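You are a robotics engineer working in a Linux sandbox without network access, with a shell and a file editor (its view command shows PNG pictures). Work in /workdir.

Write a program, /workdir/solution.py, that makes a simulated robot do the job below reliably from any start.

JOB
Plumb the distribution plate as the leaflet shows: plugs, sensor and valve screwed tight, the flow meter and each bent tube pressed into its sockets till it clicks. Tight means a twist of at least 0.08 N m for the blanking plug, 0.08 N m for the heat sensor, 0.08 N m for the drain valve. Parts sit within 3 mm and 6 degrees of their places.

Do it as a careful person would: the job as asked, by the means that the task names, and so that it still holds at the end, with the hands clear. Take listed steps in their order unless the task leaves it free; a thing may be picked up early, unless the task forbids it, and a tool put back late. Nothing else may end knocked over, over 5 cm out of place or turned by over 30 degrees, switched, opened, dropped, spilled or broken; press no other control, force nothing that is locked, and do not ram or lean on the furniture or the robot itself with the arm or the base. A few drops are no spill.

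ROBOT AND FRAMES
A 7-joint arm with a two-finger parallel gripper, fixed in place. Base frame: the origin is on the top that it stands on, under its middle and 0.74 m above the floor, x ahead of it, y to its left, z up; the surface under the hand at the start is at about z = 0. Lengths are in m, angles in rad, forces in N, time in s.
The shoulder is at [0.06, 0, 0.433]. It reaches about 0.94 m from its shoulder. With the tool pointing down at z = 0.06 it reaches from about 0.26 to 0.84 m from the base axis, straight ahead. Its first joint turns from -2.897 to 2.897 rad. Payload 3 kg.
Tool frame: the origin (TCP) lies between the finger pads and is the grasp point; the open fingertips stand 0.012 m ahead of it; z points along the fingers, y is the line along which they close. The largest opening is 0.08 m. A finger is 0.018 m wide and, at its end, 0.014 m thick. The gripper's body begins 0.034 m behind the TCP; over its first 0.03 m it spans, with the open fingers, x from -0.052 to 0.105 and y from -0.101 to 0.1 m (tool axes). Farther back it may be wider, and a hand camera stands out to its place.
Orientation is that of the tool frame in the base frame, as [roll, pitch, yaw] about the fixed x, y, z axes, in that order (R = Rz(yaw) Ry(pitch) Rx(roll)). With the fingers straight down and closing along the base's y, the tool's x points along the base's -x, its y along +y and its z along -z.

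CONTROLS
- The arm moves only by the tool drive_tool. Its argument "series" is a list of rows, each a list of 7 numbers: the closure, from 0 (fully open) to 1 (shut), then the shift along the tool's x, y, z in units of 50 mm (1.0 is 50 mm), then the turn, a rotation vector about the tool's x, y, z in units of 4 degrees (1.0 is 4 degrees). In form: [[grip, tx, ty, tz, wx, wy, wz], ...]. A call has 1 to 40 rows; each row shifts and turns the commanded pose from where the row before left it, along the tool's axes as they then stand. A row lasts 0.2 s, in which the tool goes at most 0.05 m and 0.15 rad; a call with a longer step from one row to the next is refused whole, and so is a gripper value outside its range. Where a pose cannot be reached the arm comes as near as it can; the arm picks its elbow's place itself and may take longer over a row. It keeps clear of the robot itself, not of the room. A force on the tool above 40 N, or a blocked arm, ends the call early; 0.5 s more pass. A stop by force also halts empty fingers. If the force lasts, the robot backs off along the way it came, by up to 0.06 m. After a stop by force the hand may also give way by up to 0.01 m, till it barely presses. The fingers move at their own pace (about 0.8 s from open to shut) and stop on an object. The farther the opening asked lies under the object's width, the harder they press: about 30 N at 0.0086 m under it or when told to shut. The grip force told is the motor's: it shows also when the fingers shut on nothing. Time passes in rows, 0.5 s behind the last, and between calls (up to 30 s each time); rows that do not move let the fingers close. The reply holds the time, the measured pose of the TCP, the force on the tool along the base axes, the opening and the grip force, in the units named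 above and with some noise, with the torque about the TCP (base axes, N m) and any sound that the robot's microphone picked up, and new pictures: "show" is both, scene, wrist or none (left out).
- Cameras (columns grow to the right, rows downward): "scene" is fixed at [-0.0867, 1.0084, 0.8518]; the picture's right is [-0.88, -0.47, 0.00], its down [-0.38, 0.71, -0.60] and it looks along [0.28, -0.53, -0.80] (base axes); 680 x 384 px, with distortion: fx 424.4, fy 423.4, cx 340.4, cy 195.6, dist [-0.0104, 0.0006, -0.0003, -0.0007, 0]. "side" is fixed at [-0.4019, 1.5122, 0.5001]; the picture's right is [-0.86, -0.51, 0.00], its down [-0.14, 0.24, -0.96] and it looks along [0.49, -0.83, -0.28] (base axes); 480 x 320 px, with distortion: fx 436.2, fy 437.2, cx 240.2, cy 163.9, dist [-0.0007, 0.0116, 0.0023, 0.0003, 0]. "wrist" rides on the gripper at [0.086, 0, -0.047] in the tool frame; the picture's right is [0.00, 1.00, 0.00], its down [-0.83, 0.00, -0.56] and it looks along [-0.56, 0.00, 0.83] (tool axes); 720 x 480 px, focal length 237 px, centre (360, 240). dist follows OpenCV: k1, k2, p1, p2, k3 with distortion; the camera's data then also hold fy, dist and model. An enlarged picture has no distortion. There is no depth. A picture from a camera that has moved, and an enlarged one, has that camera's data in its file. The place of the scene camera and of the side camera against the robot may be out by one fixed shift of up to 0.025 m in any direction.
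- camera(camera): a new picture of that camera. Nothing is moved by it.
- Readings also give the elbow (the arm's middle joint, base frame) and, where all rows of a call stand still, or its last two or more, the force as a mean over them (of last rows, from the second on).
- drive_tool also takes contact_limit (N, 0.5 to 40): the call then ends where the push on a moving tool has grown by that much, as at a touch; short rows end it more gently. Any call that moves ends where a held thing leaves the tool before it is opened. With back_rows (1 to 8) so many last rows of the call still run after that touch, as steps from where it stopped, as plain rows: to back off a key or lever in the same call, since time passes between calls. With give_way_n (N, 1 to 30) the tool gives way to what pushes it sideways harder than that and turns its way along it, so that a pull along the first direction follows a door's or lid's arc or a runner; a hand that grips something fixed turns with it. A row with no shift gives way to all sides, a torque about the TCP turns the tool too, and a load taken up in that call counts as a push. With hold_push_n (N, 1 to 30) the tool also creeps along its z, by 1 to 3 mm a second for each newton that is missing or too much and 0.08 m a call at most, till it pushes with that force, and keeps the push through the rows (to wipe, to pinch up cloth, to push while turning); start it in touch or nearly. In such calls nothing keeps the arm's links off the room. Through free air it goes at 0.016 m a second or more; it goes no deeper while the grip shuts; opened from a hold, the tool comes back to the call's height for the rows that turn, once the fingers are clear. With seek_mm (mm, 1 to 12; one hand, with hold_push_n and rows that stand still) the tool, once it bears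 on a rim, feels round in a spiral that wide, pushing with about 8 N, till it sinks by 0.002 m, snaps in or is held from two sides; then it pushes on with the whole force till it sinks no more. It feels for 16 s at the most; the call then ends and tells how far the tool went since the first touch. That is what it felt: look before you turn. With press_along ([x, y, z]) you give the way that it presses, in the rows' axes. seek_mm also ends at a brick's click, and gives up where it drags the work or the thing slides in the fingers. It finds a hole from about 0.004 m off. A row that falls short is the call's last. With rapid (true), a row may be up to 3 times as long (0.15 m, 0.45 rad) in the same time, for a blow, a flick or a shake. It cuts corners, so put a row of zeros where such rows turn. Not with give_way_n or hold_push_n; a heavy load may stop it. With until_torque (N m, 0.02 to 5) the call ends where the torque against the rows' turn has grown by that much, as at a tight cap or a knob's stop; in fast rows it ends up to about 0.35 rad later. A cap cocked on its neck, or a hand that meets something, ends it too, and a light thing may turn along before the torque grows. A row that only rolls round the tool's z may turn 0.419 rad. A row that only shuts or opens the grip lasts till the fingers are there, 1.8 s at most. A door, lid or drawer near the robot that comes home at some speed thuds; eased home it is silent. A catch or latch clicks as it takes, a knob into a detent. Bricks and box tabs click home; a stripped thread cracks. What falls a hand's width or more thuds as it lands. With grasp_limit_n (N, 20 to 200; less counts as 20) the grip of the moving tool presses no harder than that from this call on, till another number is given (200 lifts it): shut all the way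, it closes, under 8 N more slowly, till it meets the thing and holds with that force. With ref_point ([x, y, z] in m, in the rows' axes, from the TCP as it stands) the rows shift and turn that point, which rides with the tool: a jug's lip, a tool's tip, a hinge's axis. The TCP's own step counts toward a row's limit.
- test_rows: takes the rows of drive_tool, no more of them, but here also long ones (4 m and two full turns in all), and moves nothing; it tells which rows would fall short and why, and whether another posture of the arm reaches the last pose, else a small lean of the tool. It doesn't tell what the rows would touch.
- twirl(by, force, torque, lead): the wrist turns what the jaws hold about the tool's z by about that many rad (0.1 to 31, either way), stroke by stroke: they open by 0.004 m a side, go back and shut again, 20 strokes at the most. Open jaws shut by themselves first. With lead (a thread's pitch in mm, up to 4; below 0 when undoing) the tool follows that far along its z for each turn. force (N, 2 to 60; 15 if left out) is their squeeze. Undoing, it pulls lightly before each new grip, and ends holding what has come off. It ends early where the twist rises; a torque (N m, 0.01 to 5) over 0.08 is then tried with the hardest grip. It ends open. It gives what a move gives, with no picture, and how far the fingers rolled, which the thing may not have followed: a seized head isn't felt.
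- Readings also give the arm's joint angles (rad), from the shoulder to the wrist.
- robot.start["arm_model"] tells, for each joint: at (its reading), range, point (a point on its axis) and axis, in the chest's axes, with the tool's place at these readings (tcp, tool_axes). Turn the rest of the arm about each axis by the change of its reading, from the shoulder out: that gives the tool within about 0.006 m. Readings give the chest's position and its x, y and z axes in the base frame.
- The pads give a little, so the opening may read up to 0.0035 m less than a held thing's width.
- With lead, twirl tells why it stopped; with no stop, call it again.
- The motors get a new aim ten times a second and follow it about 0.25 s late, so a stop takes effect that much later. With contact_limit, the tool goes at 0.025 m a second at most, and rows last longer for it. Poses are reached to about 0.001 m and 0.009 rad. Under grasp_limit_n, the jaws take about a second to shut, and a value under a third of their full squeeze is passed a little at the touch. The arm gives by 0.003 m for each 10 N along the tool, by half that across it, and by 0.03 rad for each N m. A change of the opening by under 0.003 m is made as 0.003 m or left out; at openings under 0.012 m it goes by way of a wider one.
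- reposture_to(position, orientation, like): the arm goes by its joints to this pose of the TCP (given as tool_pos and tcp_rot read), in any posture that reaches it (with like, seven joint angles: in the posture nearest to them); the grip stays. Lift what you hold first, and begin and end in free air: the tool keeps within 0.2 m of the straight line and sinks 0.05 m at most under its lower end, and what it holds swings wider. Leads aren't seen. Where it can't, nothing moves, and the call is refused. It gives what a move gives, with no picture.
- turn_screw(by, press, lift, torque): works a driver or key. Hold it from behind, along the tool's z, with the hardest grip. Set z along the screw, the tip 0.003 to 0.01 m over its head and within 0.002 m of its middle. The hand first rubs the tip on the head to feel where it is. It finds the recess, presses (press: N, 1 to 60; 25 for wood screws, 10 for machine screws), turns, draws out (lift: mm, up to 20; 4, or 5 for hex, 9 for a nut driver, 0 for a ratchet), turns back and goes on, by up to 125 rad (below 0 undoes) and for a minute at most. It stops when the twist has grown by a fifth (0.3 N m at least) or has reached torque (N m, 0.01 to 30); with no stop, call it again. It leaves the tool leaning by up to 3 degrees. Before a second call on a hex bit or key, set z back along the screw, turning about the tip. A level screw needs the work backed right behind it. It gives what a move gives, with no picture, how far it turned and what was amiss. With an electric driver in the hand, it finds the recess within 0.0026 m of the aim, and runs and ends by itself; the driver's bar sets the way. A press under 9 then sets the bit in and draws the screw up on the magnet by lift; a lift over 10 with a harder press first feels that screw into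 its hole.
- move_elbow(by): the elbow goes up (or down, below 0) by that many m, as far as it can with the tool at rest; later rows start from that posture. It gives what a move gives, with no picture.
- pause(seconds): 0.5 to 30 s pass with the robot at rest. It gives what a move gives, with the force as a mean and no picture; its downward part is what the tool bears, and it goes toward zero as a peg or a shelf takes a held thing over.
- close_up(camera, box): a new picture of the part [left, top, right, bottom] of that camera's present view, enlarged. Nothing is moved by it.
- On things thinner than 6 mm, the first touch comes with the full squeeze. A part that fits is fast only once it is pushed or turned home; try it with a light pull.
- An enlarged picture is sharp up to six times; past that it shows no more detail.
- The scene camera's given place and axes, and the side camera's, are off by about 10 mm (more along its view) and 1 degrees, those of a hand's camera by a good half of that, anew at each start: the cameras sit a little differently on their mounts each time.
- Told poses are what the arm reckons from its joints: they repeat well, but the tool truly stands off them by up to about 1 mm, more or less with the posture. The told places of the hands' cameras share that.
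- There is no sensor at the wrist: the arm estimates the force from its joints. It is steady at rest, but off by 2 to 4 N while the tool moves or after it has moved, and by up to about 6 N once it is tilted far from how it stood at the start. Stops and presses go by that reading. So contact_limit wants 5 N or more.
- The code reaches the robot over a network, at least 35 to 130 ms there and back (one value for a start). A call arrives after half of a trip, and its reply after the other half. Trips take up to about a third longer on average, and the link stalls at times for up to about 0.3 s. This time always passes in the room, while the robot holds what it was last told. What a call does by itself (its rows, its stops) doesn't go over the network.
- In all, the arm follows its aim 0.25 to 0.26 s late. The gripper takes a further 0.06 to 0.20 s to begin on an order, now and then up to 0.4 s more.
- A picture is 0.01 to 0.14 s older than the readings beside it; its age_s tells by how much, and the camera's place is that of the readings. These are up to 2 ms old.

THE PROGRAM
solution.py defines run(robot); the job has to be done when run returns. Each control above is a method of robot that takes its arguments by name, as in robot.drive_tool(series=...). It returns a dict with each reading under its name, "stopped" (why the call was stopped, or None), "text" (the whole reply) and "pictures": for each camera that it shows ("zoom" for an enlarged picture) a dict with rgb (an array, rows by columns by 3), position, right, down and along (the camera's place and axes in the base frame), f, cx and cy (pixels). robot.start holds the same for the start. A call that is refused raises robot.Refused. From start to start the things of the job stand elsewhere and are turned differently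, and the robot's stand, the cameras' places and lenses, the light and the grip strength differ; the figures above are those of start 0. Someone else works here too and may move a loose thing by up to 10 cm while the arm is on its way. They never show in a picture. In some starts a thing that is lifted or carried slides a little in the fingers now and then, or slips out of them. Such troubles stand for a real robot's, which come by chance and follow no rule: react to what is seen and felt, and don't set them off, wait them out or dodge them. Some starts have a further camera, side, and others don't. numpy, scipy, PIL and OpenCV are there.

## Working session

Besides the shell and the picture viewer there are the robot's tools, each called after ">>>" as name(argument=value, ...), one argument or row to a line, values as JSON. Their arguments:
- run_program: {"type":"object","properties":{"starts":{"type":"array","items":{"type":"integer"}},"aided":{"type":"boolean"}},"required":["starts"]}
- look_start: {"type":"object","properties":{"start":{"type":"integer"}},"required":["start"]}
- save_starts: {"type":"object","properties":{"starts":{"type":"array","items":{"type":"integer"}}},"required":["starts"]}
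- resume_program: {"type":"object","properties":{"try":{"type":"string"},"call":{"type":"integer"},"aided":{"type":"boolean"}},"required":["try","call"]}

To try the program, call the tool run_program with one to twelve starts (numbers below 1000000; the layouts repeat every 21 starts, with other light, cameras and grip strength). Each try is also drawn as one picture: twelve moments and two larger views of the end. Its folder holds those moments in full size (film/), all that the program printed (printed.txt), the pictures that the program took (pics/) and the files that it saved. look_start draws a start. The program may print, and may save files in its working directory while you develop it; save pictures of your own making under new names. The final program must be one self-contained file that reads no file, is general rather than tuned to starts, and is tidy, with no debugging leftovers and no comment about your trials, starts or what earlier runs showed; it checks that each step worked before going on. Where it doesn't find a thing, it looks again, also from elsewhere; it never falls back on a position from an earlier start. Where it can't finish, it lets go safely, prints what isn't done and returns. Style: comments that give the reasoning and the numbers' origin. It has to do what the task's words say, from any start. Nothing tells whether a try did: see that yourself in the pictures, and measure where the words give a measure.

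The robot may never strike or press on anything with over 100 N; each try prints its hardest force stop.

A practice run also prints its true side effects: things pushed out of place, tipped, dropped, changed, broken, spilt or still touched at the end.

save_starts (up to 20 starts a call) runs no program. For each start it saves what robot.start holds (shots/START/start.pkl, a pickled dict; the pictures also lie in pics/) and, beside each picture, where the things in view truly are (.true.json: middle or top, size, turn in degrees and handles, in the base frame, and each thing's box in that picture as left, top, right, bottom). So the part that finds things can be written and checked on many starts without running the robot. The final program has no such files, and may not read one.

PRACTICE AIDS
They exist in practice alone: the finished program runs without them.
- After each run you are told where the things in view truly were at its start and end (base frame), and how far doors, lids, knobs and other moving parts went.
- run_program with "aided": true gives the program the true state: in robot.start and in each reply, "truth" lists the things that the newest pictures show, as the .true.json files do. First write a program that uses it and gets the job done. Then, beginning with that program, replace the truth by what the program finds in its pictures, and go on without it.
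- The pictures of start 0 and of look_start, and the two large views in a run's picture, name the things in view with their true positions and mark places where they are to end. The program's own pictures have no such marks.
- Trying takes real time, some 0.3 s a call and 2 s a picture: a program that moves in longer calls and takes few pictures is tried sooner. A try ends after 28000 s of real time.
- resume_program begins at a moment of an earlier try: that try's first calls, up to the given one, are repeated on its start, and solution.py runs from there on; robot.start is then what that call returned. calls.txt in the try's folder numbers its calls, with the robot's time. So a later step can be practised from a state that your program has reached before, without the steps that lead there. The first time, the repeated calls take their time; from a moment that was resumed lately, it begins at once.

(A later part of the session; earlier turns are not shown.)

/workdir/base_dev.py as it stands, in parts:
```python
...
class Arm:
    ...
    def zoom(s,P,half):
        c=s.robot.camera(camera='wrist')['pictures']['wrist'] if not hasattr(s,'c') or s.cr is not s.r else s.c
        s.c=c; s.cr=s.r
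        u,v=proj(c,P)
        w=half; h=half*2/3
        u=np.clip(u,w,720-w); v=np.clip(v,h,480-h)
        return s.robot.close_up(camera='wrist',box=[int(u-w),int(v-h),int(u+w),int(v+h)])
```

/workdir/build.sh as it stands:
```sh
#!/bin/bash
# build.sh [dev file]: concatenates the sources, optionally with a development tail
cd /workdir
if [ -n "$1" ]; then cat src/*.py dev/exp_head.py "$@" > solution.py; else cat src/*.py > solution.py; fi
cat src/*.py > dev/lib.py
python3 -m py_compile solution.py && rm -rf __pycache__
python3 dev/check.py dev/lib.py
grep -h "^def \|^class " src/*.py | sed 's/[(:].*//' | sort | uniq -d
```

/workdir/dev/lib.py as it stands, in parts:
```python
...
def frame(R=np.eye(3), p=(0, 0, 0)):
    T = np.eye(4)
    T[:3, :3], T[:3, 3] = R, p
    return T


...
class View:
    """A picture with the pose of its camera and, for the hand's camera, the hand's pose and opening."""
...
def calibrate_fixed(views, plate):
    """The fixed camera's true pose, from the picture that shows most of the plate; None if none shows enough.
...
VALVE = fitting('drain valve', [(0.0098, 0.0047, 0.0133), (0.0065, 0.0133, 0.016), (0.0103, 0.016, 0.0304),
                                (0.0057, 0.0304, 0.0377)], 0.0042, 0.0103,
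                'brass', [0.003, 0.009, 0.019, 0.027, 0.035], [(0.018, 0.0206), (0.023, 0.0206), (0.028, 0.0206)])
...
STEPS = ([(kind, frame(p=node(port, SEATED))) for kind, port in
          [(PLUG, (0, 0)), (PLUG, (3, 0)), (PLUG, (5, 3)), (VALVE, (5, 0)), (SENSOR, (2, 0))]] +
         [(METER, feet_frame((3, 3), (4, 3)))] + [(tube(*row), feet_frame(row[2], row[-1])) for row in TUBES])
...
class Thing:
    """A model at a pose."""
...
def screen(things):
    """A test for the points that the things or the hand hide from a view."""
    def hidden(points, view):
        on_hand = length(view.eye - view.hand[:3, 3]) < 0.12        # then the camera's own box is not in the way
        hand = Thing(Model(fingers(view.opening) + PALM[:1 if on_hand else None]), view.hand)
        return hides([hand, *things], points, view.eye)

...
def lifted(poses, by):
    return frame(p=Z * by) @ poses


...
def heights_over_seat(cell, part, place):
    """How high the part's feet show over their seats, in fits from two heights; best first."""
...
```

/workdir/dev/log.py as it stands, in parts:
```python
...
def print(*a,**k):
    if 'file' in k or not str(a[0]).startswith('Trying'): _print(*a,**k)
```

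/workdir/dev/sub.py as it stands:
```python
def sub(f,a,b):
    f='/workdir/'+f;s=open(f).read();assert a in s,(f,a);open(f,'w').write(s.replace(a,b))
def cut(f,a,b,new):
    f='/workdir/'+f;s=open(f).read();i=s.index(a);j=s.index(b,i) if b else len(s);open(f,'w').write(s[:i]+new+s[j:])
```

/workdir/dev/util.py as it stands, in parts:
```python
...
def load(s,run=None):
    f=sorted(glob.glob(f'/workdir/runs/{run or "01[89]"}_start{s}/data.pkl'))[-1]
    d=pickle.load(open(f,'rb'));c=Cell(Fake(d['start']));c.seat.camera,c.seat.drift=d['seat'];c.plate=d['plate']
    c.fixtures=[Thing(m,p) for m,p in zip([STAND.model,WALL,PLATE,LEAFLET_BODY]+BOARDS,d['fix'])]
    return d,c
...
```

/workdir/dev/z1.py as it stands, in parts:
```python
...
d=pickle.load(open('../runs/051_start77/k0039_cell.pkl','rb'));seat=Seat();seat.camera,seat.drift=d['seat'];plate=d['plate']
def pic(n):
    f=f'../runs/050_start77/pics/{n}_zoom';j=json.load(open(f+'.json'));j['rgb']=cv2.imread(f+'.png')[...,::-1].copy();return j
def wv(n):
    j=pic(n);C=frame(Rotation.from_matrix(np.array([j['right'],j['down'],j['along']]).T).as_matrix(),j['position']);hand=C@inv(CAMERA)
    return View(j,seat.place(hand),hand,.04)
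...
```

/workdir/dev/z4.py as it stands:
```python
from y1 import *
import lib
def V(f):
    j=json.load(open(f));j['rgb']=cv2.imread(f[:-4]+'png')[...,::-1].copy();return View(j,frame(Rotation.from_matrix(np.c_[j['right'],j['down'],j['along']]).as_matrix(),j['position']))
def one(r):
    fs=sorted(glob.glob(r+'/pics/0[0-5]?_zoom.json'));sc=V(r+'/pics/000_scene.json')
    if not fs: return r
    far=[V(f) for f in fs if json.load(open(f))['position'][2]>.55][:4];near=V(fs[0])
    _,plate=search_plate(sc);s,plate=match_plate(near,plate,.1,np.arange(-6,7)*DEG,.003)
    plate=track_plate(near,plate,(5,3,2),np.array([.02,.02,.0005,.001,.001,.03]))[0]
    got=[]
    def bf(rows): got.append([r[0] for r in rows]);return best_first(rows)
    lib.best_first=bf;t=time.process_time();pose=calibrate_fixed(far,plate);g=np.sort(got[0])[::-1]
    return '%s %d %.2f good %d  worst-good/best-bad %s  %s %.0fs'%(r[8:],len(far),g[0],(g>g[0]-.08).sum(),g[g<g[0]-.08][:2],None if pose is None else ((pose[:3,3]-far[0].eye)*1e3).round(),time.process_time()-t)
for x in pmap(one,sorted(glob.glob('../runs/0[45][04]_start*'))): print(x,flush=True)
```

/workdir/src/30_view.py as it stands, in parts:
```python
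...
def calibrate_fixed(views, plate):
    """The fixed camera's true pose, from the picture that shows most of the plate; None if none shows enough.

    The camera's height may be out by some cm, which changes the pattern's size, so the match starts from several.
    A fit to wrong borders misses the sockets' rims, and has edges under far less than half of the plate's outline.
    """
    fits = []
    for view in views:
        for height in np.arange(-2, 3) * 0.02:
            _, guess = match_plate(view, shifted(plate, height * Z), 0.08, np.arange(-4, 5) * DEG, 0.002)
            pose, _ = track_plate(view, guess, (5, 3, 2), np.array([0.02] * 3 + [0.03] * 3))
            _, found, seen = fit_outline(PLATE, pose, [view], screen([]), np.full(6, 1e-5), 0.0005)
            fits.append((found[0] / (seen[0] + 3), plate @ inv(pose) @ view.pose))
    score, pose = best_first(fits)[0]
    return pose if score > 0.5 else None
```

```bash
cd /workdir/dev; cat > /tmp/ed.py <<'E'
from sub import *
sub('src/30_view.py','''    fits = []
    for view in views:
        for height in''','''    def hidden(points, view):       # what the arm hides counts against a picture
        return np.zeros(len(points), bool)

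    fits = []
    for view in views:
        for height in''')
sub('src/30_view.py','[view], screen([]), np.full','[view], hidden, np.full')
E
PYTHONPATH=.:$PYTHONPATH python3 /tmp/ed.py; cd ..; ./build.sh; cd dev; time timeout 500 python3 z4.py
```

```text
unused local view in hidden
040_start105 4 0.74 good 8  worst-good/best-bad [0.53 0.31]  [14.  7. 21.] 4s
040_start107 4 0.72 good 14  worst-good/best-bad [0.25 0.25]  [ -0. -15. -12.] 4s
040_start109 4 0.81 good 16  worst-good/best-bad [0.26 0.26]  [14.  1.  2.] 4s
040_start112 4 0.60 good 16  worst-good/best-bad [0.2  0.19]  [-2. 16.  4.] 4s
040_start113 4 0.80 good 20  worst-good/best-bad []  [-10.   0.  11.] 4s
040_start114 4 0.73 good 20  worst-good/best-bad []  [ -7. -18.  -1.] 4s
040_start115 4 0.74 good 12  worst-good/best-bad [0.52 0.43]  [ 7.  9. -6.] 5s
040_start116 4 0.74 good 13  worst-good/best-bad [0.17 0.17]  [ -7.  -2. -18.] 4s
040_start117 4 0.71 good 12  worst-good/best-bad [0.28 0.27]  [17. -3. 30.] 4s
040_start118 4 0.76 good 12  worst-good/best-bad [0.26 0.26]  [24. 22.  1.] 5s
040_start119 4 0.75 good 12  worst-good/best-bad [0.2 0.2]  [-2. -6.  2.] 4s
040_start120 4 0.69 good 12  worst-good/best-bad [0.27 0.27]  [  2.   8. -12.] 4s
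044_start100 4 0.70 good 6  worst-good/best-bad [0.41 0.41]  [ -0. -12.   9.] 4s
044_start101 4 0.76 good 16  worst-good/best-bad [0.24 0.24]  [14. -9. 11.] 4s
044_start102 4 0.71 good 15  worst-good/best-bad [0.27 0.27]  [  4. -18.  29.] 4s
044_start103 4 0.77 good 8  worst-good/best-bad [0.32 0.31]  [0. 3. 7.] 4s
044_start104 4 0.75 good 20  worst-good/best-bad []  [5. 6. 8.] 4s
../runs/044_start85
044_start87 4 0.69 good 12  worst-good/best-bad [0.18 0.18]  [ 3. 10. -6.] 4s
044_start88 4 0.66 good 9  worst-good/best-bad [0.25 0.25]  [-12.  11.   8.] 4s
044_start89 4 0.75 good 8  worst-good/best-bad [0.29 0.28]  [-3. 12. 28.] 4s
044_start90 4 0.77 good 16  worst-good/best-bad [0.26 0.25]  [ 6.  8. 11.] 4s
044_start92 4 0.78 good 13  worst-good/best-bad [0.31 0.31]  [-7. 10. 24.] 4s
044_start93 4 0.76 good 15  worst-good/best-bad [0.63 0.63]  [16. -5.  9.] 4s
050_start63 4 0.81 good 20  worst-good/best-bad []  [15. -8. 17.] 4s
050_start64 4 0.72 good 17  worst-good/best-bad [0.61 0.44]  [  7. -23.  -0.] 4s
050_start65 4 0.80 good 16  worst-good/best-bad [0.28 0.28]  [-16.  13.  -8.] 4s
050_start68 4 0.73 good 12  worst-good/best-bad [0.2 0.2]  [ 5. 13. 19.] 4s
050_start69 4 0.71 good 16  worst-good/best-bad [0.27 0.27]  [25. -6. -7.] 5s
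050_start70 4 0.77 good 11  worst-good/best-bad [0.53 0.29]  [ 15.  -8. -13.] 4s
050_start73 4 0.70 good 19  worst-good/best-bad [0.23]  [-23.   4.  -8.] 4s
050_start74 4 0.68 good 14  worst-good/best-bad [0.32 0.32]  [-18.  15.  14.] 4s
050_start75 4 0.75 good 9  worst-good/best-bad [0.45 0.42]  [ -3.  -8. -11.] 4s
050_start76 4 0.72 good 8  worst-good/best-bad [0.26 0.26]  [-18.  37.   9.] 5s
050_start77 4 0.68 good 8  worst-good/best-bad [0.28 0.28]  [ 7. -9. 16.] 5s
050_start78 4 0.75 good 16  worst-good/best-bad [0.24 0.24]  [4. 3. 8.] 4s
real	1m21.949s
user	2m36.696s
sys	0m3.284s
```

```bash
cd /workdir; python3 - <<'E'
import glob,json,re
r='runs/050_start63';L=open(r+'/calls.txt').read().splitlines()
tw=[i for i,l in enumerate(L) if 'twirl' in l]
g=[tw[0]]+[b for a,b in zip(tw,tw[1:]) if b-a>6];e=[a for a,b in zip(tw,tw[1:]) if b-a>6]+[tw[-1]];print(list(zip(g,e)))
a,b=e[2],g[3]
print(' | '.join(L[a:b]).replace('drive_tool','d').replace('reposture_to','R').replace('close_up','C').replace('test_rows','t').replace(' s ',' '))
for f in sorted(glob.glob(r+'/pics/*zoom.json'),key=lambda f:int(f.split('/')[-1].split('_')[0])):
    n=int(f.split('/')[-1].split('_')[0])
    if a<n<b+45: j=json.load(open(f));print(n,j['position'],j['along'],j['f'])
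E
sed -n 1,20p src/70_grasp.py; sed -n 100,215p src/70_grasp.py
```

```text
[(127, 163), (259, 293), (400, 436), (528, 562), (610, 662), (688, 688)]
437 950.6 twirl | 438 951.9 d | 439 955.0 d | 440 956.0 d | 441 956.0 C | 442 956.2 C | 443 957.0 t | 444 958.1 d | 445 960.9 R | 446 961.0 C | 447 962.3 R | 448 962.4 C | 449 965.2 R | 450 965.3 C | 451 972.9 d | 452 979.0 R | 453 979.0 t | 454 980.8 d | 455 980.9 C | 456 981.1 t | 457 981.9 t | 458 983.7 d | 459 989.5 R | 460 989.6 C | 461 991.8 R | 462 993.9 R | 463 993.9 C | 464 995.9 R | 465 996.0 C | 466 1003.6 d | 467 1005.1 R | 468 1005.1 t | 469 1006.5 d | 470 1006.5 C | 471 1006.7 t | 472 1007.7 d | 473 1010.6 d | 474 1011.8 d | 475 1012.9 d | 476 1015.7 d | 477 1046.4 d | 478 1049.2 d | 479 1067.2 R | 480 1067.2 t | 481 1071.3 d | 482 1071.4 C | 483 1071.5 C | 484 1073.4 d | 485 1074.6 d | 486 1076.5 d | 487 1077.7 d | 488 1079.1 d | 489 1082.3 d | 490 1083.2 d | 491 1083.6 t | 492 1085.0 d | 493 1087.3 R | 494 1087.3 C | 495 1089.9 R | 496 1090.0 C | 497 1095.0 R | 498 1095.2 C | 499 1097.8 d | 500 1100.4 R | 501 1100.4 t | 502 1101.8 d | 503 1101.8 C | 504 1102.0 t | 505 1103.0 d | 506 1105.9 d | 507 1107.0 d | 508 1108.0 d | 509 1110.7 d | 510 1111.1 t | 511 1112.5 d | 512 1117.8 R | 513 1117.9 t | 514 1119.0 d | 515 1119.1 C | 516 1119.2 C | 517 1119.5 t | 518 1121.0 d | 519 1122.4 d | 520 1122.4 C | 521 1122.6 C | 522 1122.9 t | 523 1124.1 d | 524 1125.2 d | 525 1126.4 d | 526 1127.5 d | 527 1128.7 d | 528 1129.8 d
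490 [0.4319, 0.3304, 0.1436] [-0.5667, -0.0084, -0.8239] 731.1
491 [-0.3149, 1.0646, 1.163] [0.4111, -0.4767, -0.777] 3085.6
495 [0.3471, 0.2319, 0.2017] [-0.6501, -0.5986, -0.468] 1099.0
497 [0.4001, 0.0546, 0.2013] [-0.8726, 0.1443, -0.4665] 880.3
499 [0.1087, 0.3137, 0.2643] [0.3241, -0.8768, -0.3552] 915.8
505 [0.1309, 0.0976, 0.1606] [0.3255, -0.05, -0.9442] 860.3
510 [0.1078, 0.3137, 0.265] [0.3237, -0.8754, -0.3589] 915.8
513 [0.3799, -0.0887, 0.2425] [-0.6458, 0.6058, -0.4646] 1384.9
515 [0.337, 0.1594, 0.1607] [-0.7973, -0.3804, -0.4686] 709.8
520 [0.3148, 0.0671, 0.0908] [-0.8236, 0.1433, -0.5487] 728.0
533 [-0.3149, 1.0646, 1.163] [0.4111, -0.4767, -0.777] 3085.6
534 [0.489, -0.1106, 0.0649] [0.1421, 0.8218, -0.5517] 777.8
545 [0.503, -0.0343, 0.2283] [0.0485, 0.5013, -0.8639] 454.3
547 [0.4896, -0.1669, 0.1551] [0.0883, 0.8804, -0.4658] 638.0
549 [0.3766, 0.0385, 0.181] [0.7505, -0.2539, -0.6101] 591.5
555 [0.5211, 0.0793, 0.1242] [-0.1014, -0.5508, -0.8285] 762.2
567 [0.2788, 0.3068, 0.1275] [-0.542, 0.1479, -0.8273] 403.7
568 [-0.3149, 1.0646, 1.163] [0.4111, -0.4767, -0.777] 3069.7
572 [0.2777, 0.3073, 0.1147] [-0.5476, 0.1434, -0.8244] 423.7

# ------------------------------------------------------------------------------------------------
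# Choosing how to hold a part. Costs are in rough units of one extra move of a part.
# ------------------------------------------------------------------------------------------------

PLAY = 0.004            # on either side of a part between the open fingers
STANDOFF = 0.05         # the hand comes and goes straight along its fingers for this far
MOST_TILT = 65 * DEG
STROKE = 60 * DEG       # one turn of the hand in screwing; short enough for the port next to the robot's stand
TIP_GAP, PALM_GAP = 0.0012, 0.0035      # arm and sight err by about 1 mm; the palm's shape is less sure
PALM_CORNERS = PALM_SKIN[ConvexHull(PALM_SKIN).vertices]
PATIENCE = 12000        # poses of the hand that are checked in one round of planning, which bounds its time
IN_THE_WAY = 1.2        # the cost of clearing one loose part away first
# Where on the pads a hold may lie (tool x and z), and the cost. The corners reach what lies flat.
PAD_SPOTS = [(0, 0.003, 0), (0, 0.0075, 0.1), (0.006, 0.0085, 0.3), (-0.006, 0.0085, 0.3)]

Grip = namedtuple('Grip', 'hand hold width rough')          # the hand and the hold in the part's frame
Move = namedtuple('Move', 'part cost leaving grip turn goal blockers')      # leaving is the goal's share of the cost


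        return (tilt(self.hands) < DEG) & (length(self.hands[:, :2, 3]) < 0.001) & ~self.rough

    def fits(self, some):
        """Whether the hand gets round the part, and touches it with its pads only."""
        shut, wide = hand_skin(self.widths[some])[0], hand_skin(self.widths[some] + PLAY)[0]
        points = np.concatenate([ride(self.hands[some], shut), ride(backed(self.hands[some], 0.025), wide)], 1)
        return distance([Thing(self.kind, np.eye(4))], points, 0.001).min(1) > -0.0008

    def taking(self, cell, turns, some):
        """The costs and blockers of taking the part with these grips; each is worked out only once."""
        keys = list(zip(turns, some))
        if new := [key for key in keys if key not in self.checked]:
            self.checked.update(dict.fromkeys(new, (np.inf, set())))
            turns, some = np.array(new)[self.fits(np.array(new)[:, 1])].T
            if len(some):
                starts = self.starts[turns]
                results = access(cell, self.part, starts, starts @ self.hands[some], self.widths[some])
                self.checked.update(zip(zip(turns, some), zip(*results)))
        return [self.checked[key][0] for key in keys], [self.checked[key][1] for key in keys]

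    def blindness(self, some):
        """From 0 to 1, how little the hand's camera sees of the part's feet."""
        rim = np.array([rot(Z * k * np.pi / 4) @ [0.0075, 0, 0.002] for k in range(8)])
        points = np.tile((self.kind.feet[:, None] + rim).reshape(-1, 3), (len(some), 1, 1))
        in_hand = ride(np.linalg.inv(self.hands[some]), points)
        eyes = np.broadcast_to(carry(self.hands[some], CAMERA[None, :3, 3]), points.shape)
        seen = ~self.kind.shape.hides(points.reshape(-1, 3), eyes).reshape(len(some), -1)
        ahead = put(inv(CAMERA), in_hand)
        seen &= (abs(ahead[..., :2]) * FOCAL < ahead[..., 2:] * (CENTRE - 15)).all(-1)
        for width in np.unique(self.widths[some]):
            rows = self.widths[some] == width
            covered = Shape(fingers(width)).hides(in_hand[rows].reshape(-1, 3), CAMERA[:3, 3])
            seen[rows] &= ~covered.reshape(rows.sum(), -1)
        # A foot seen from straight above tells little, even where nothing covers it.
        slant = length(unit(eyes - points)[..., :2])
        share = np.minimum((seen * np.minimum(slant / 0.3, 1)).reshape(len(some), -1, 8).sum(2) / 4, 1)
        return 1 - 0.85 * share.max(1) - 0.15 * share.min(1)


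def errand(hands, screwing=False):
    """The poses that the hand has to reach when it takes or leaves a part."""
    return [backed(hands), hands, lifted(hands, 0.035)] + ([hands @ frame(rot(Z * STROKE))] if screwing else [])


def access(cell, part, poses, hands, widths):
    """What it costs to take or leave the part at each pose with each hand, and which loose parts are in the way."""
    skin, margins = hand_skin(np.minimum(widths + 2 * cell.play, OPEN))
    others = [thing for thing in cell.loose if thing is not part]
    slack, loose_slack = np.full(len(hands), 0.004), np.full((len(hands), len(others)), 0.004)
    alive = np.arange(len(hands))
    cell.patience -= len(hands)
    for back, up in (0, 0), (STANDOFF, 0), (0, 0.025), (0, 0.06), (STANDOFF, 0.05):
        gaps = np.maximum(margins, 0.003) if back else margins * cell.caution
        points = ride(lifted(backed(hands[alive], back), up), skin[alive])
        slack[alive] = np.minimum(slack[alive], (clearance(cell.fixtures + cell.fitted, points, 0.008) - gaps).min(1))
        points, alive = points[slack[alive] >= 0], alive[slack[alive] >= 0]
        if not len(alive):
            break
        # The part may touch its neighbours where it lies, but it must not be caught under one.
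        load = carry(lifted(poses[alive], up / 2), part.model.skin[::3])
        for k, thing in enumerate(others):
            if length(hands[alive, :3, 3] - thing.pose[:3, 3]).min() < 0.35:
                near = np.minimum((distance([thing], points, 0.009) - gaps).min(1) - 0.001,
                                  3 * (distance([thing], load, 0.001).min(1) + 0.001))
                loose_slack[alive, k] = np.minimum(loose_slack[alive, k], near)
    room = np.full(len(hands), -1.0)
    if len(alive):
        room[alive] = postures_for(cell.arm, cell.fixtures, errand(hands[alive]))[1]
    blocked = loose_slack < 0
    slack = np.minimum(slack, np.where(blocked, 1, loose_slack).min(1, initial=1))
    # A part that cannot stand by itself is dearer to move, since it has to be raised again later.
    tolls = [np.inf if thing in cell.waiting else IN_THE_WAY + 2 * lean(thing.model.rests[0]) for thing in others]
    clearing = np.where(blocked, tolls, 0).sum(1)
    shunned = sum((abs(hands - failed)[:, :3] < [0.25, 0.25, 0.25, 0.015]).all((1, 2)) for failed in cell.failed)
    return (squeeze(slack) + squeeze(room - 0.04, 0.3) + clearing + 0.7 * shunned ** 2,
            [{thing for thing, flag in zip(others, row) if flag} for row in blocked])


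def plan_move(cell, grips, goals, extra, limit, exact=False):
    """The cheapest way, under limit, to bring a part to one of the goals; None if there is none.

    extra is a further cost for each grip. An exact move wants an upright hand and the feet in sight.
    The grips are tried in the order of their tilts' cost, till the rest cannot beat the best so far.
    """
    part = grips.part
    if not len(goals) or np.all(extra >= limit):
        return None
    ending = leaning(goals[0, 2] @ grips.hands, grips.widths)       # the goals differ in spot and heading only
    bound = grips.costs + extra + (1.0 if exact else 0.3) * ending + 0.3 * grips.tilts
    order = np.argsort(bound, axis=None)[:min(np.isfinite(bound).sum(), 2 * PATIENCE)]
    best, ends = None, {}
    for turn, some in (np.unravel_index(chunk, bound.shape) for chunk in batches(order, 60)):
        if bound[turn[0], some[0]] >= limit or cell.patience < 0:
            break
        costs = bound[turn, some] + (0.6 * grips.blindness(some) if exact else 0)
        turn, some, costs = (column[costs < limit] for column in (turn, some, costs))
        taking, blockers = grips.taking(cell, turn, some)
        for k in np.argsort(costs + taking):
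            if costs[k] + taking[k] >= limit:
                break
            g = some[k]
            if g not in ends:
                hands = goals @ grips.hands[g]
                leaving, more = access(cell, part, goals, hands, np.full(len(goals), grips.widths[g]))
                if exact and grips.kind.screwed:        # a stroke takes the hand on through the goals before it
                    sweep = [np.arange(len(goals)) - k for k in range(round(STROKE * len(goals) / 2 / np.pi) + 1)]
                    leaving, more = leaving[sweep].max(0), [set().union(*(more[i] for i in row)) for row in zip(*sweep)]
                    leaving[postures_for(cell.arm, cell.fixtures, errand(hands, True))[1] < 0.04] = np.inf
                ends[g] = leaving.min(), goals[leaving.argmin()], more[leaving.argmin()]
            leaving, goal, more = ends[g]
            if (cost := costs[k] + taking[k] + leaving) < limit:
                best = Move(part, cost, leaving, grips[g], grips.turns[turn[k]], goal, blockers[k] | more)
                limit = cost - 0.06
    return best
```

```bash
cd /workdir; python3 - <<'E'
import glob,json,re
r='runs/050_start63';L=open(r+'/calls.txt').read().splitlines()
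for a,b in (44,127),(163,259),(293,400):
  print(' | '.join(L[a:b]).replace('drive_tool','d').replace('reposture_to','R').replace('close_up','C').replace('test_rows','t').replace(' s ',' '));print()
for f in sorted(glob.glob(r+'/pics/*zoom.json'),key=lambda f:int(f.split('/')[-1].split('_')[0])):
    n=int(f.split('/')[-1].split('_')[0]);j=json.load(open(f))
    if 44<n<450 and j['position'][2]<.6: print(n,[round(x,2) for x in j['position']],[round(x,2) for x in j['along']],end='; ')
E
```

```text
45 76.8 R | 46 76.9 C | 47 83.0 R | 48 83.1 C | 49 86.0 R | 50 86.1 C | 51 90.3 R | 52 90.3 C | 53 94.6 d | 54 101.1 R | 55 101.1 t | 56 102.1 d | 57 102.1 C | 58 102.4 t | 59 103.3 d | 60 106.3 d | 61 107.4 d | 62 108.3 d | 63 111.1 d | 64 111.3 t | 65 112.5 d | 66 114.3 R | 67 114.3 t | 68 115.7 d | 69 115.7 C | 70 115.8 C | 71 117.8 d | 72 119.0 d | 73 121.0 d | 74 122.2 d | 75 123.7 d | 76 126.8 d | 77 127.8 d | 78 128.1 t | 79 129.1 d | 80 131.0 R | 81 131.1 C | 82 132.9 R | 83 134.8 R | 84 134.8 C | 85 135.2 t | 86 136.1 d | 87 139.3 R | 88 142.3 R | 89 142.3 t | 90 143.3 d | 91 143.3 C | 92 145.6 d | 93 147.3 R | 94 147.4 t | 95 148.9 d | 96 149.0 C | 97 149.2 t | 98 150.1 d | 99 153.1 d | 100 154.2 d | 101 155.1 d | 102 157.9 d | 103 158.1 t | 104 159.3 d | 105 165.1 R | 106 165.1 t | 107 166.0 d | 108 166.1 C | 109 166.2 C | 110 166.4 t | 111 168.0 d | 112 169.3 d | 113 169.4 C | 114 169.6 C | 115 169.8 t | 116 170.9 d | 117 172.1 d | 118 173.2 d | 119 174.3 d | 120 175.5 d | 121 176.7 d | 122 177.8 d | 123 178.9 d | 124 180.1 d | 125 181.2 d | 126 182.4 d | 127 183.5 d

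164 357.4 twirl | 165 358.6 d | 166 361.8 d | 167 362.7 d | 168 362.8 C | 169 362.9 C | 170 363.4 t | 171 364.6 d | 172 366.5 R | 173 366.6 C | 174 368.4 R | 175 370.2 R | 176 370.2 t | 177 371.2 d | 178 371.2 C | 179 371.6 t | 180 372.5 d | 181 375.4 R | 182 378.1 R | 183 378.2 t | 184 379.1 d | 185 379.2 C | 186 381.2 d | 187 382.8 R | 188 382.8 t | 189 384.4 d | 190 384.4 C | 191 384.9 t | 192 386.4 d | 193 387.6 R | 194 387.7 C | 195 389.9 R | 196 389.9 C | 197 394.2 R | 198 394.3 C | 199 401.4 R | 200 401.5 C | 201 404.1 R | 202 404.1 C | 203 406.8 R | 204 406.8 C | 205 409.4 R | 206 409.4 C | 207 411.9 R | 208 412.0 C | 209 416.1 R | 210 416.2 C | 211 416.3 t | 212 417.3 d | 213 419.7 R | 214 419.8 t | 215 420.7 d | 216 420.8 C | 217 421.0 t | 218 421.9 d | 219 424.6 R | 220 424.7 t | 221 425.7 d | 222 425.7 C | 223 427.7 d | 224 430.2 R | 225 430.2 t | 226 431.8 d | 227 431.8 C | 228 431.9 t | 229 432.9 d | 230 435.8 d | 231 437.0 d | 232 437.9 d | 233 440.7 d | 234 440.9 t | 235 442.1 d | 236 446.4 R | 237 446.4 t | 238 447.4 d | 239 447.4 C | 240 447.6 C | 241 447.9 t | 242 449.4 d | 243 450.8 d | 244 450.8 C | 245 451.0 C | 246 451.2 t | 247 452.4 d | 248 453.5 d | 249 454.6 d | 250 455.8 d | 251 457.0 d | 252 458.1 d | 253 459.3 d | 254 460.4 d | 255 461.6 d | 256 462.7 d | 257 463.9 d | 258 465.0 d | 259 466.3 d

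294 634.2 twirl | 295 635.6 d | 296 638.8 d | 297 639.7 d | 298 639.8 C | 299 639.9 C | 300 640.5 t | 301 641.8 d | 302 644.2 R | 303 646.3 R | 304 648.5 R | 305 648.5 C | 306 650.4 R | 307 652.1 R | 308 652.1 C | 309 654.0 R | 310 654.0 C | 311 656.4 d | 312 664.2 R | 313 664.2 t | 314 665.8 d | 315 665.8 C | 316 666.0 t | 317 666.9 d | 318 669.9 d | 319 670.8 d | 320 671.8 d | 321 674.5 d | 322 675.4 t | 323 676.9 d | 324 683.4 R | 325 683.5 t | 326 684.8 d | 327 684.9 C | 328 685.0 C | 329 685.2 t | 330 686.8 d | 331 688.1 d | 332 688.2 C | 333 688.3 C | 334 688.6 t | 335 689.7 d | 336 690.9 d | 337 691.9 d | 338 692.6 d | 339 693.7 d | 340 694.8 d | 341 695.7 d | 342 696.6 t | 343 698.1 d | 344 704.1 R | 345 704.1 t | 346 705.9 d | 347 705.9 C | 348 706.0 C | 349 707.9 d | 350 709.0 d | 351 710.8 d | 352 711.8 d | 353 712.7 d | 354 715.8 d | 355 716.9 d | 356 717.3 t | 357 718.8 d | 358 720.0 R | 359 720.1 C | 360 724.8 R | 361 724.9 C | 362 727.1 R | 363 727.1 C | 364 729.4 d | 365 735.8 R | 366 735.8 t | 367 737.4 d | 368 737.4 C | 369 737.6 t | 370 738.5 d | 371 741.5 d | 372 742.6 d | 373 743.6 d | 374 746.3 d | 375 746.8 t | 376 748.4 d | 377 754.8 R | 378 754.8 t | 379 756.2 d | 380 756.2 C | 381 756.4 C | 382 756.6 t | 383 758.1 d | 384 759.5 d | 385 759.5 C | 386 759.7 C | 387 760.0 t | 388 761.1 d | 389 762.2 d | 390 763.4 d | 391 764.5 d | 392 765.7 d | 393 766.8 d | 394 768.0 d | 395 769.1 d | 396 770.3 d | 397 771.4 d | 398 772.6 d | 399 773.7 d | 400 774.9 d

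48 [0.42, 0.43, 0.21] [0.47, -0.2, -0.86]; 50 [0.29, 0.39, 0.14] [0.87, 0.18, -0.47]; 54 [0.43, 0.29, 0.17] [0.13, 0.78, -0.61]; 57 [0.32, 0.5, 0.19] [-0.74, 0.48, -0.47]; 59 [0.18, 0.57, 0.27] [-0.2, 0.46, -0.86]; 62 [0.01, 0.52, 0.19] [0.79, 0.4, -0.46]; 68 [0.24, 0.64, 0.16] [-0.49, -0.27, -0.83]; 83 [0.1, 0.43, 0.14] [-0.56, 0.01, -0.83]; 96 [0.47, 0.4, 0.21] [-0.33, 0.38, -0.86]; 100 [0.42, 0.26, 0.14] [0.15, 0.87, -0.46]; 108 [0.32, 0.39, 0.17] [0.78, 0.16, -0.61]; 113 [0.37, 0.45, 0.12] [0.53, -0.18, -0.83]; 127 [0.26, 0.64, 0.12] [-0.39, -0.4, -0.83]; 133 [0.26, 0.64, 0.11] [-0.4, -0.4, -0.82]; 200 [0.27, 0.63, 0.14] [-0.46, -0.33, -0.83]; 205 [0.48, 0.34, 0.21] [-0.5, 0.02, -0.87]; 210 [0.45, 0.18, 0.14] [-0.03, 0.89, -0.46]; 218 [0.33, 0.29, 0.17] [0.73, 0.3, -0.61]; 223 [0.37, 0.36, 0.12] [0.54, -0.15, -0.83]; 227 [0.42, 0.34, 0.21] [0.49, -0.1, -0.86]; 229 [0.3, 0.28, 0.14] [0.81, 0.34, -0.47]; 231 [0.45, 0.2, 0.17] [-0.02, 0.79, -0.62]; 234 [0.37, 0.42, 0.3] [0.39, -0.41, -0.83]; 236 [0.35, 0.3, 0.3] [0.52, 0.22, -0.83]; 238 [0.45, 0.23, 0.3] [-0.02, 0.56, -0.83]; 240 [0.55, 0.3, 0.3] [-0.53, 0.19, -0.83]; 242 [0.52, 0.42, 0.3] [-0.37, -0.42, -0.83]; 244 [0.46, 0.44, 0.22] [-0.29, -0.42, -0.86]; 250 [0.53, 0.32, 0.17] [-0.54, 0.58, -0.61]; 257 [0.38, 0.3, 0.17] [0.35, 0.71, -0.61]; 262 [0.36, 0.39, 0.12] [0.54, 0.17, -0.83]; 275 [0.28, 0.45, 0.12] [-0.54, -0.14, -0.83]; 280 [0.28, 0.45, 0.11] [-0.55, -0.15, -0.82]; 340 [0.28, 0.41, 0.14] [-0.55, 0.12, -0.83]; 347 [0.24, -0.07, 0.17] [0.65, 0.45, -0.61]; 350 [0.38, -0.12, 0.17] [-0.18, 0.77, -0.61]; 352 [0.48, -0.01, 0.17] [-0.79, 0.1, -0.61]; 357 [0.39, 0.08, 0.12] [-0.24, -0.51, -0.83]; 370 [0.43, 0.35, 0.12] [-0.54, -0.15, -0.83]; 375 [0.43, 0.35, 0.11] [-0.54, -0.15, -0.83]; 392 [0.48, 0.08, 0.09] [0.14,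 -0.54, -0.83]; 403 [0.49, 0.02, 0.21] [0.17, -0.48, -0.86]; 405 [0.38, -0.08, 0.17] [0.66, 0.43, -0.61]; 407 [0.52, -0.14, 0.17] [-0.15, 0.77, -0.61]; 412 [0.5, 0.08, 0.12] [-0.04, -0.56, -0.83]; 425 [0.43, 0.35, 0.12] [-0.54, -0.15, -0.83]; 430 [0.43, 0.35, 0.11] [-0.54, -0.15, -0.83]; 
```

```bash
cd /workdir; python3 -c "
import cv2,numpy as np
ims=[cv2.resize(cv2.imread(f'runs/050_start63/pics/{n}_zoom.png'),(480,320)) for n in (370,375,376,425,430,431)]
cv2.imwrite('pics/s63.png',np.vstack([np.hstack(ims[:3]),np.hstack(ims[3:])]))"
```

```text
(no output)
```

View /workdir/pics/s63.png

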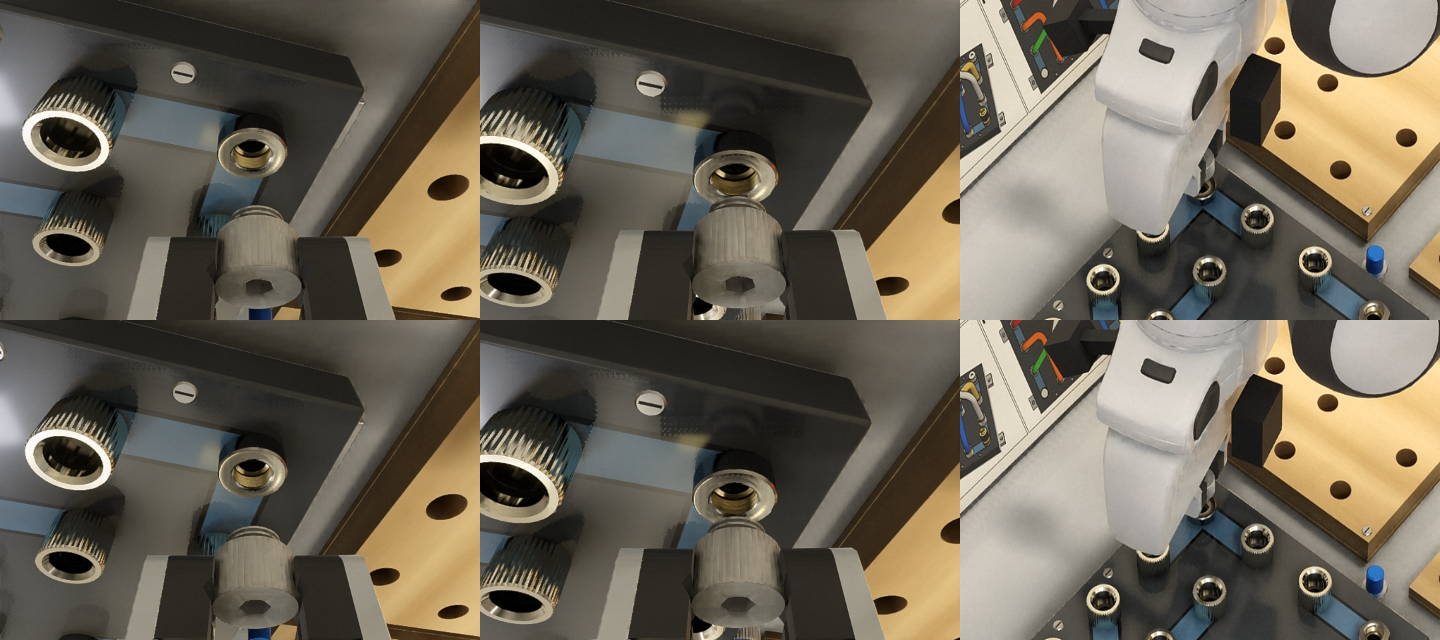

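```bash
cd /workdir; sed -i 's/    def hidden(points, view):       # what the arm hides counts against a picture/    def hidden(points, _):          # what the arm hides counts against a picture/' src/30_view.py; ./build.sh; awk 'length>120' solution.py; cd dev; cat > z5.py <<'E'
exec(open('z1.py').read().split('ims=[]')[0])
import lib
class C:
    fitted=[];loose=[];scene_known=True
    def things(s,*a): return []
    def snap(s,p): return wv(s.a)
    def snap_from_afar(s,p): return View(pic(s.b),s.pose,wv(s.a).hand,.04)
c=C();c.plate=plate;place=plate@STEPS[3][1]
far=[]
for n in '013','024','034','044':
    j=pic(n);far.append(View(j,frame(np.c_[j['right'],j['down'],j['along']],j['position'])))
for name,c.pose in ('old',d['scene']['pose']),('new',calibrate_fixed(far,plate)):
    for c.a,c.b in (971,972),(976,977),(1032,1033):
        print(name,np.array(heights_over_seat(c,Thing(VALVE,place),place))*1e3, 'if it had to be 3 mm lower',np.array(heights_over_seat(c,Thing(VALVE,place),lifted(place,-.003)))*1e3)
E
python3 z5.py; cd ..; cp solution.py dev/keep/solution_v5.py; rm -rf dev/keep/src_v5; cp -r src dev/keep/src_v5; sed -n 1,30p solution.py; grep -n -i "start [0-9]\|trial\|earlier run\|debug" solution.py
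```

```text
old [-0.31 -0.14] if it had to be 3 mm lower [2.69 2.52]
old [0.04 0.2 ] if it had to be 3 mm lower [2.89 3.04]
old [-0.25 -0.11] if it had to be 3 mm lower [2.61 2.76]
new [0.14 0.21] if it had to be 3 mm lower [3.14 3.08]
new [0.19 0.29] if it had to be 3 mm lower [3.1  3.19]
new [0.18 0.1 ] if it had to be 3 mm lower [3.1  3.02]
"""Plumbs the distribution plate as its leaflet shows.

1. The hand's camera tours the table. The plate's blue channels calibrate both cameras, and the racks, the
   leaflet and the loose parts are found by laying models of their outlines on the edges in the pictures.
2. The parts are fitted in the leaflet's order. Each is looked at closely just before it is taken. A grip is
   chosen that is clear both where the part is and at its place; where there is none, the part is first stood
   up or laid down at an open spot, or its neighbour is moved aside.
3. Over its place the part and the holes are measured in one picture, which takes out the arm's error and any
   slip in the fingers. Then it is screwed in till the twist rises or pressed in till it clicks, and its height
   is checked in a last picture.

After any trouble the hand is cleared, what is lost is sought again, and the step is planned anew.
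"""
from collections import namedtuple
from functools import cached_property

import cv2
import numpy as np
from scipy.linalg import block_diag
from scipy.ndimage import maximum_filter
from scipy.optimize import least_squares
from scipy.spatial import ConvexHull
from scipy.spatial.transform import Rotation

# ------------------------------------------------------------------------------------------------
# Frames. A pose is a 4 x 4 matrix; lengths are in m, angles in rad.
# ------------------------------------------------------------------------------------------------

X, Y, Z = np.eye(3)
DEG = np.pi / 180
```

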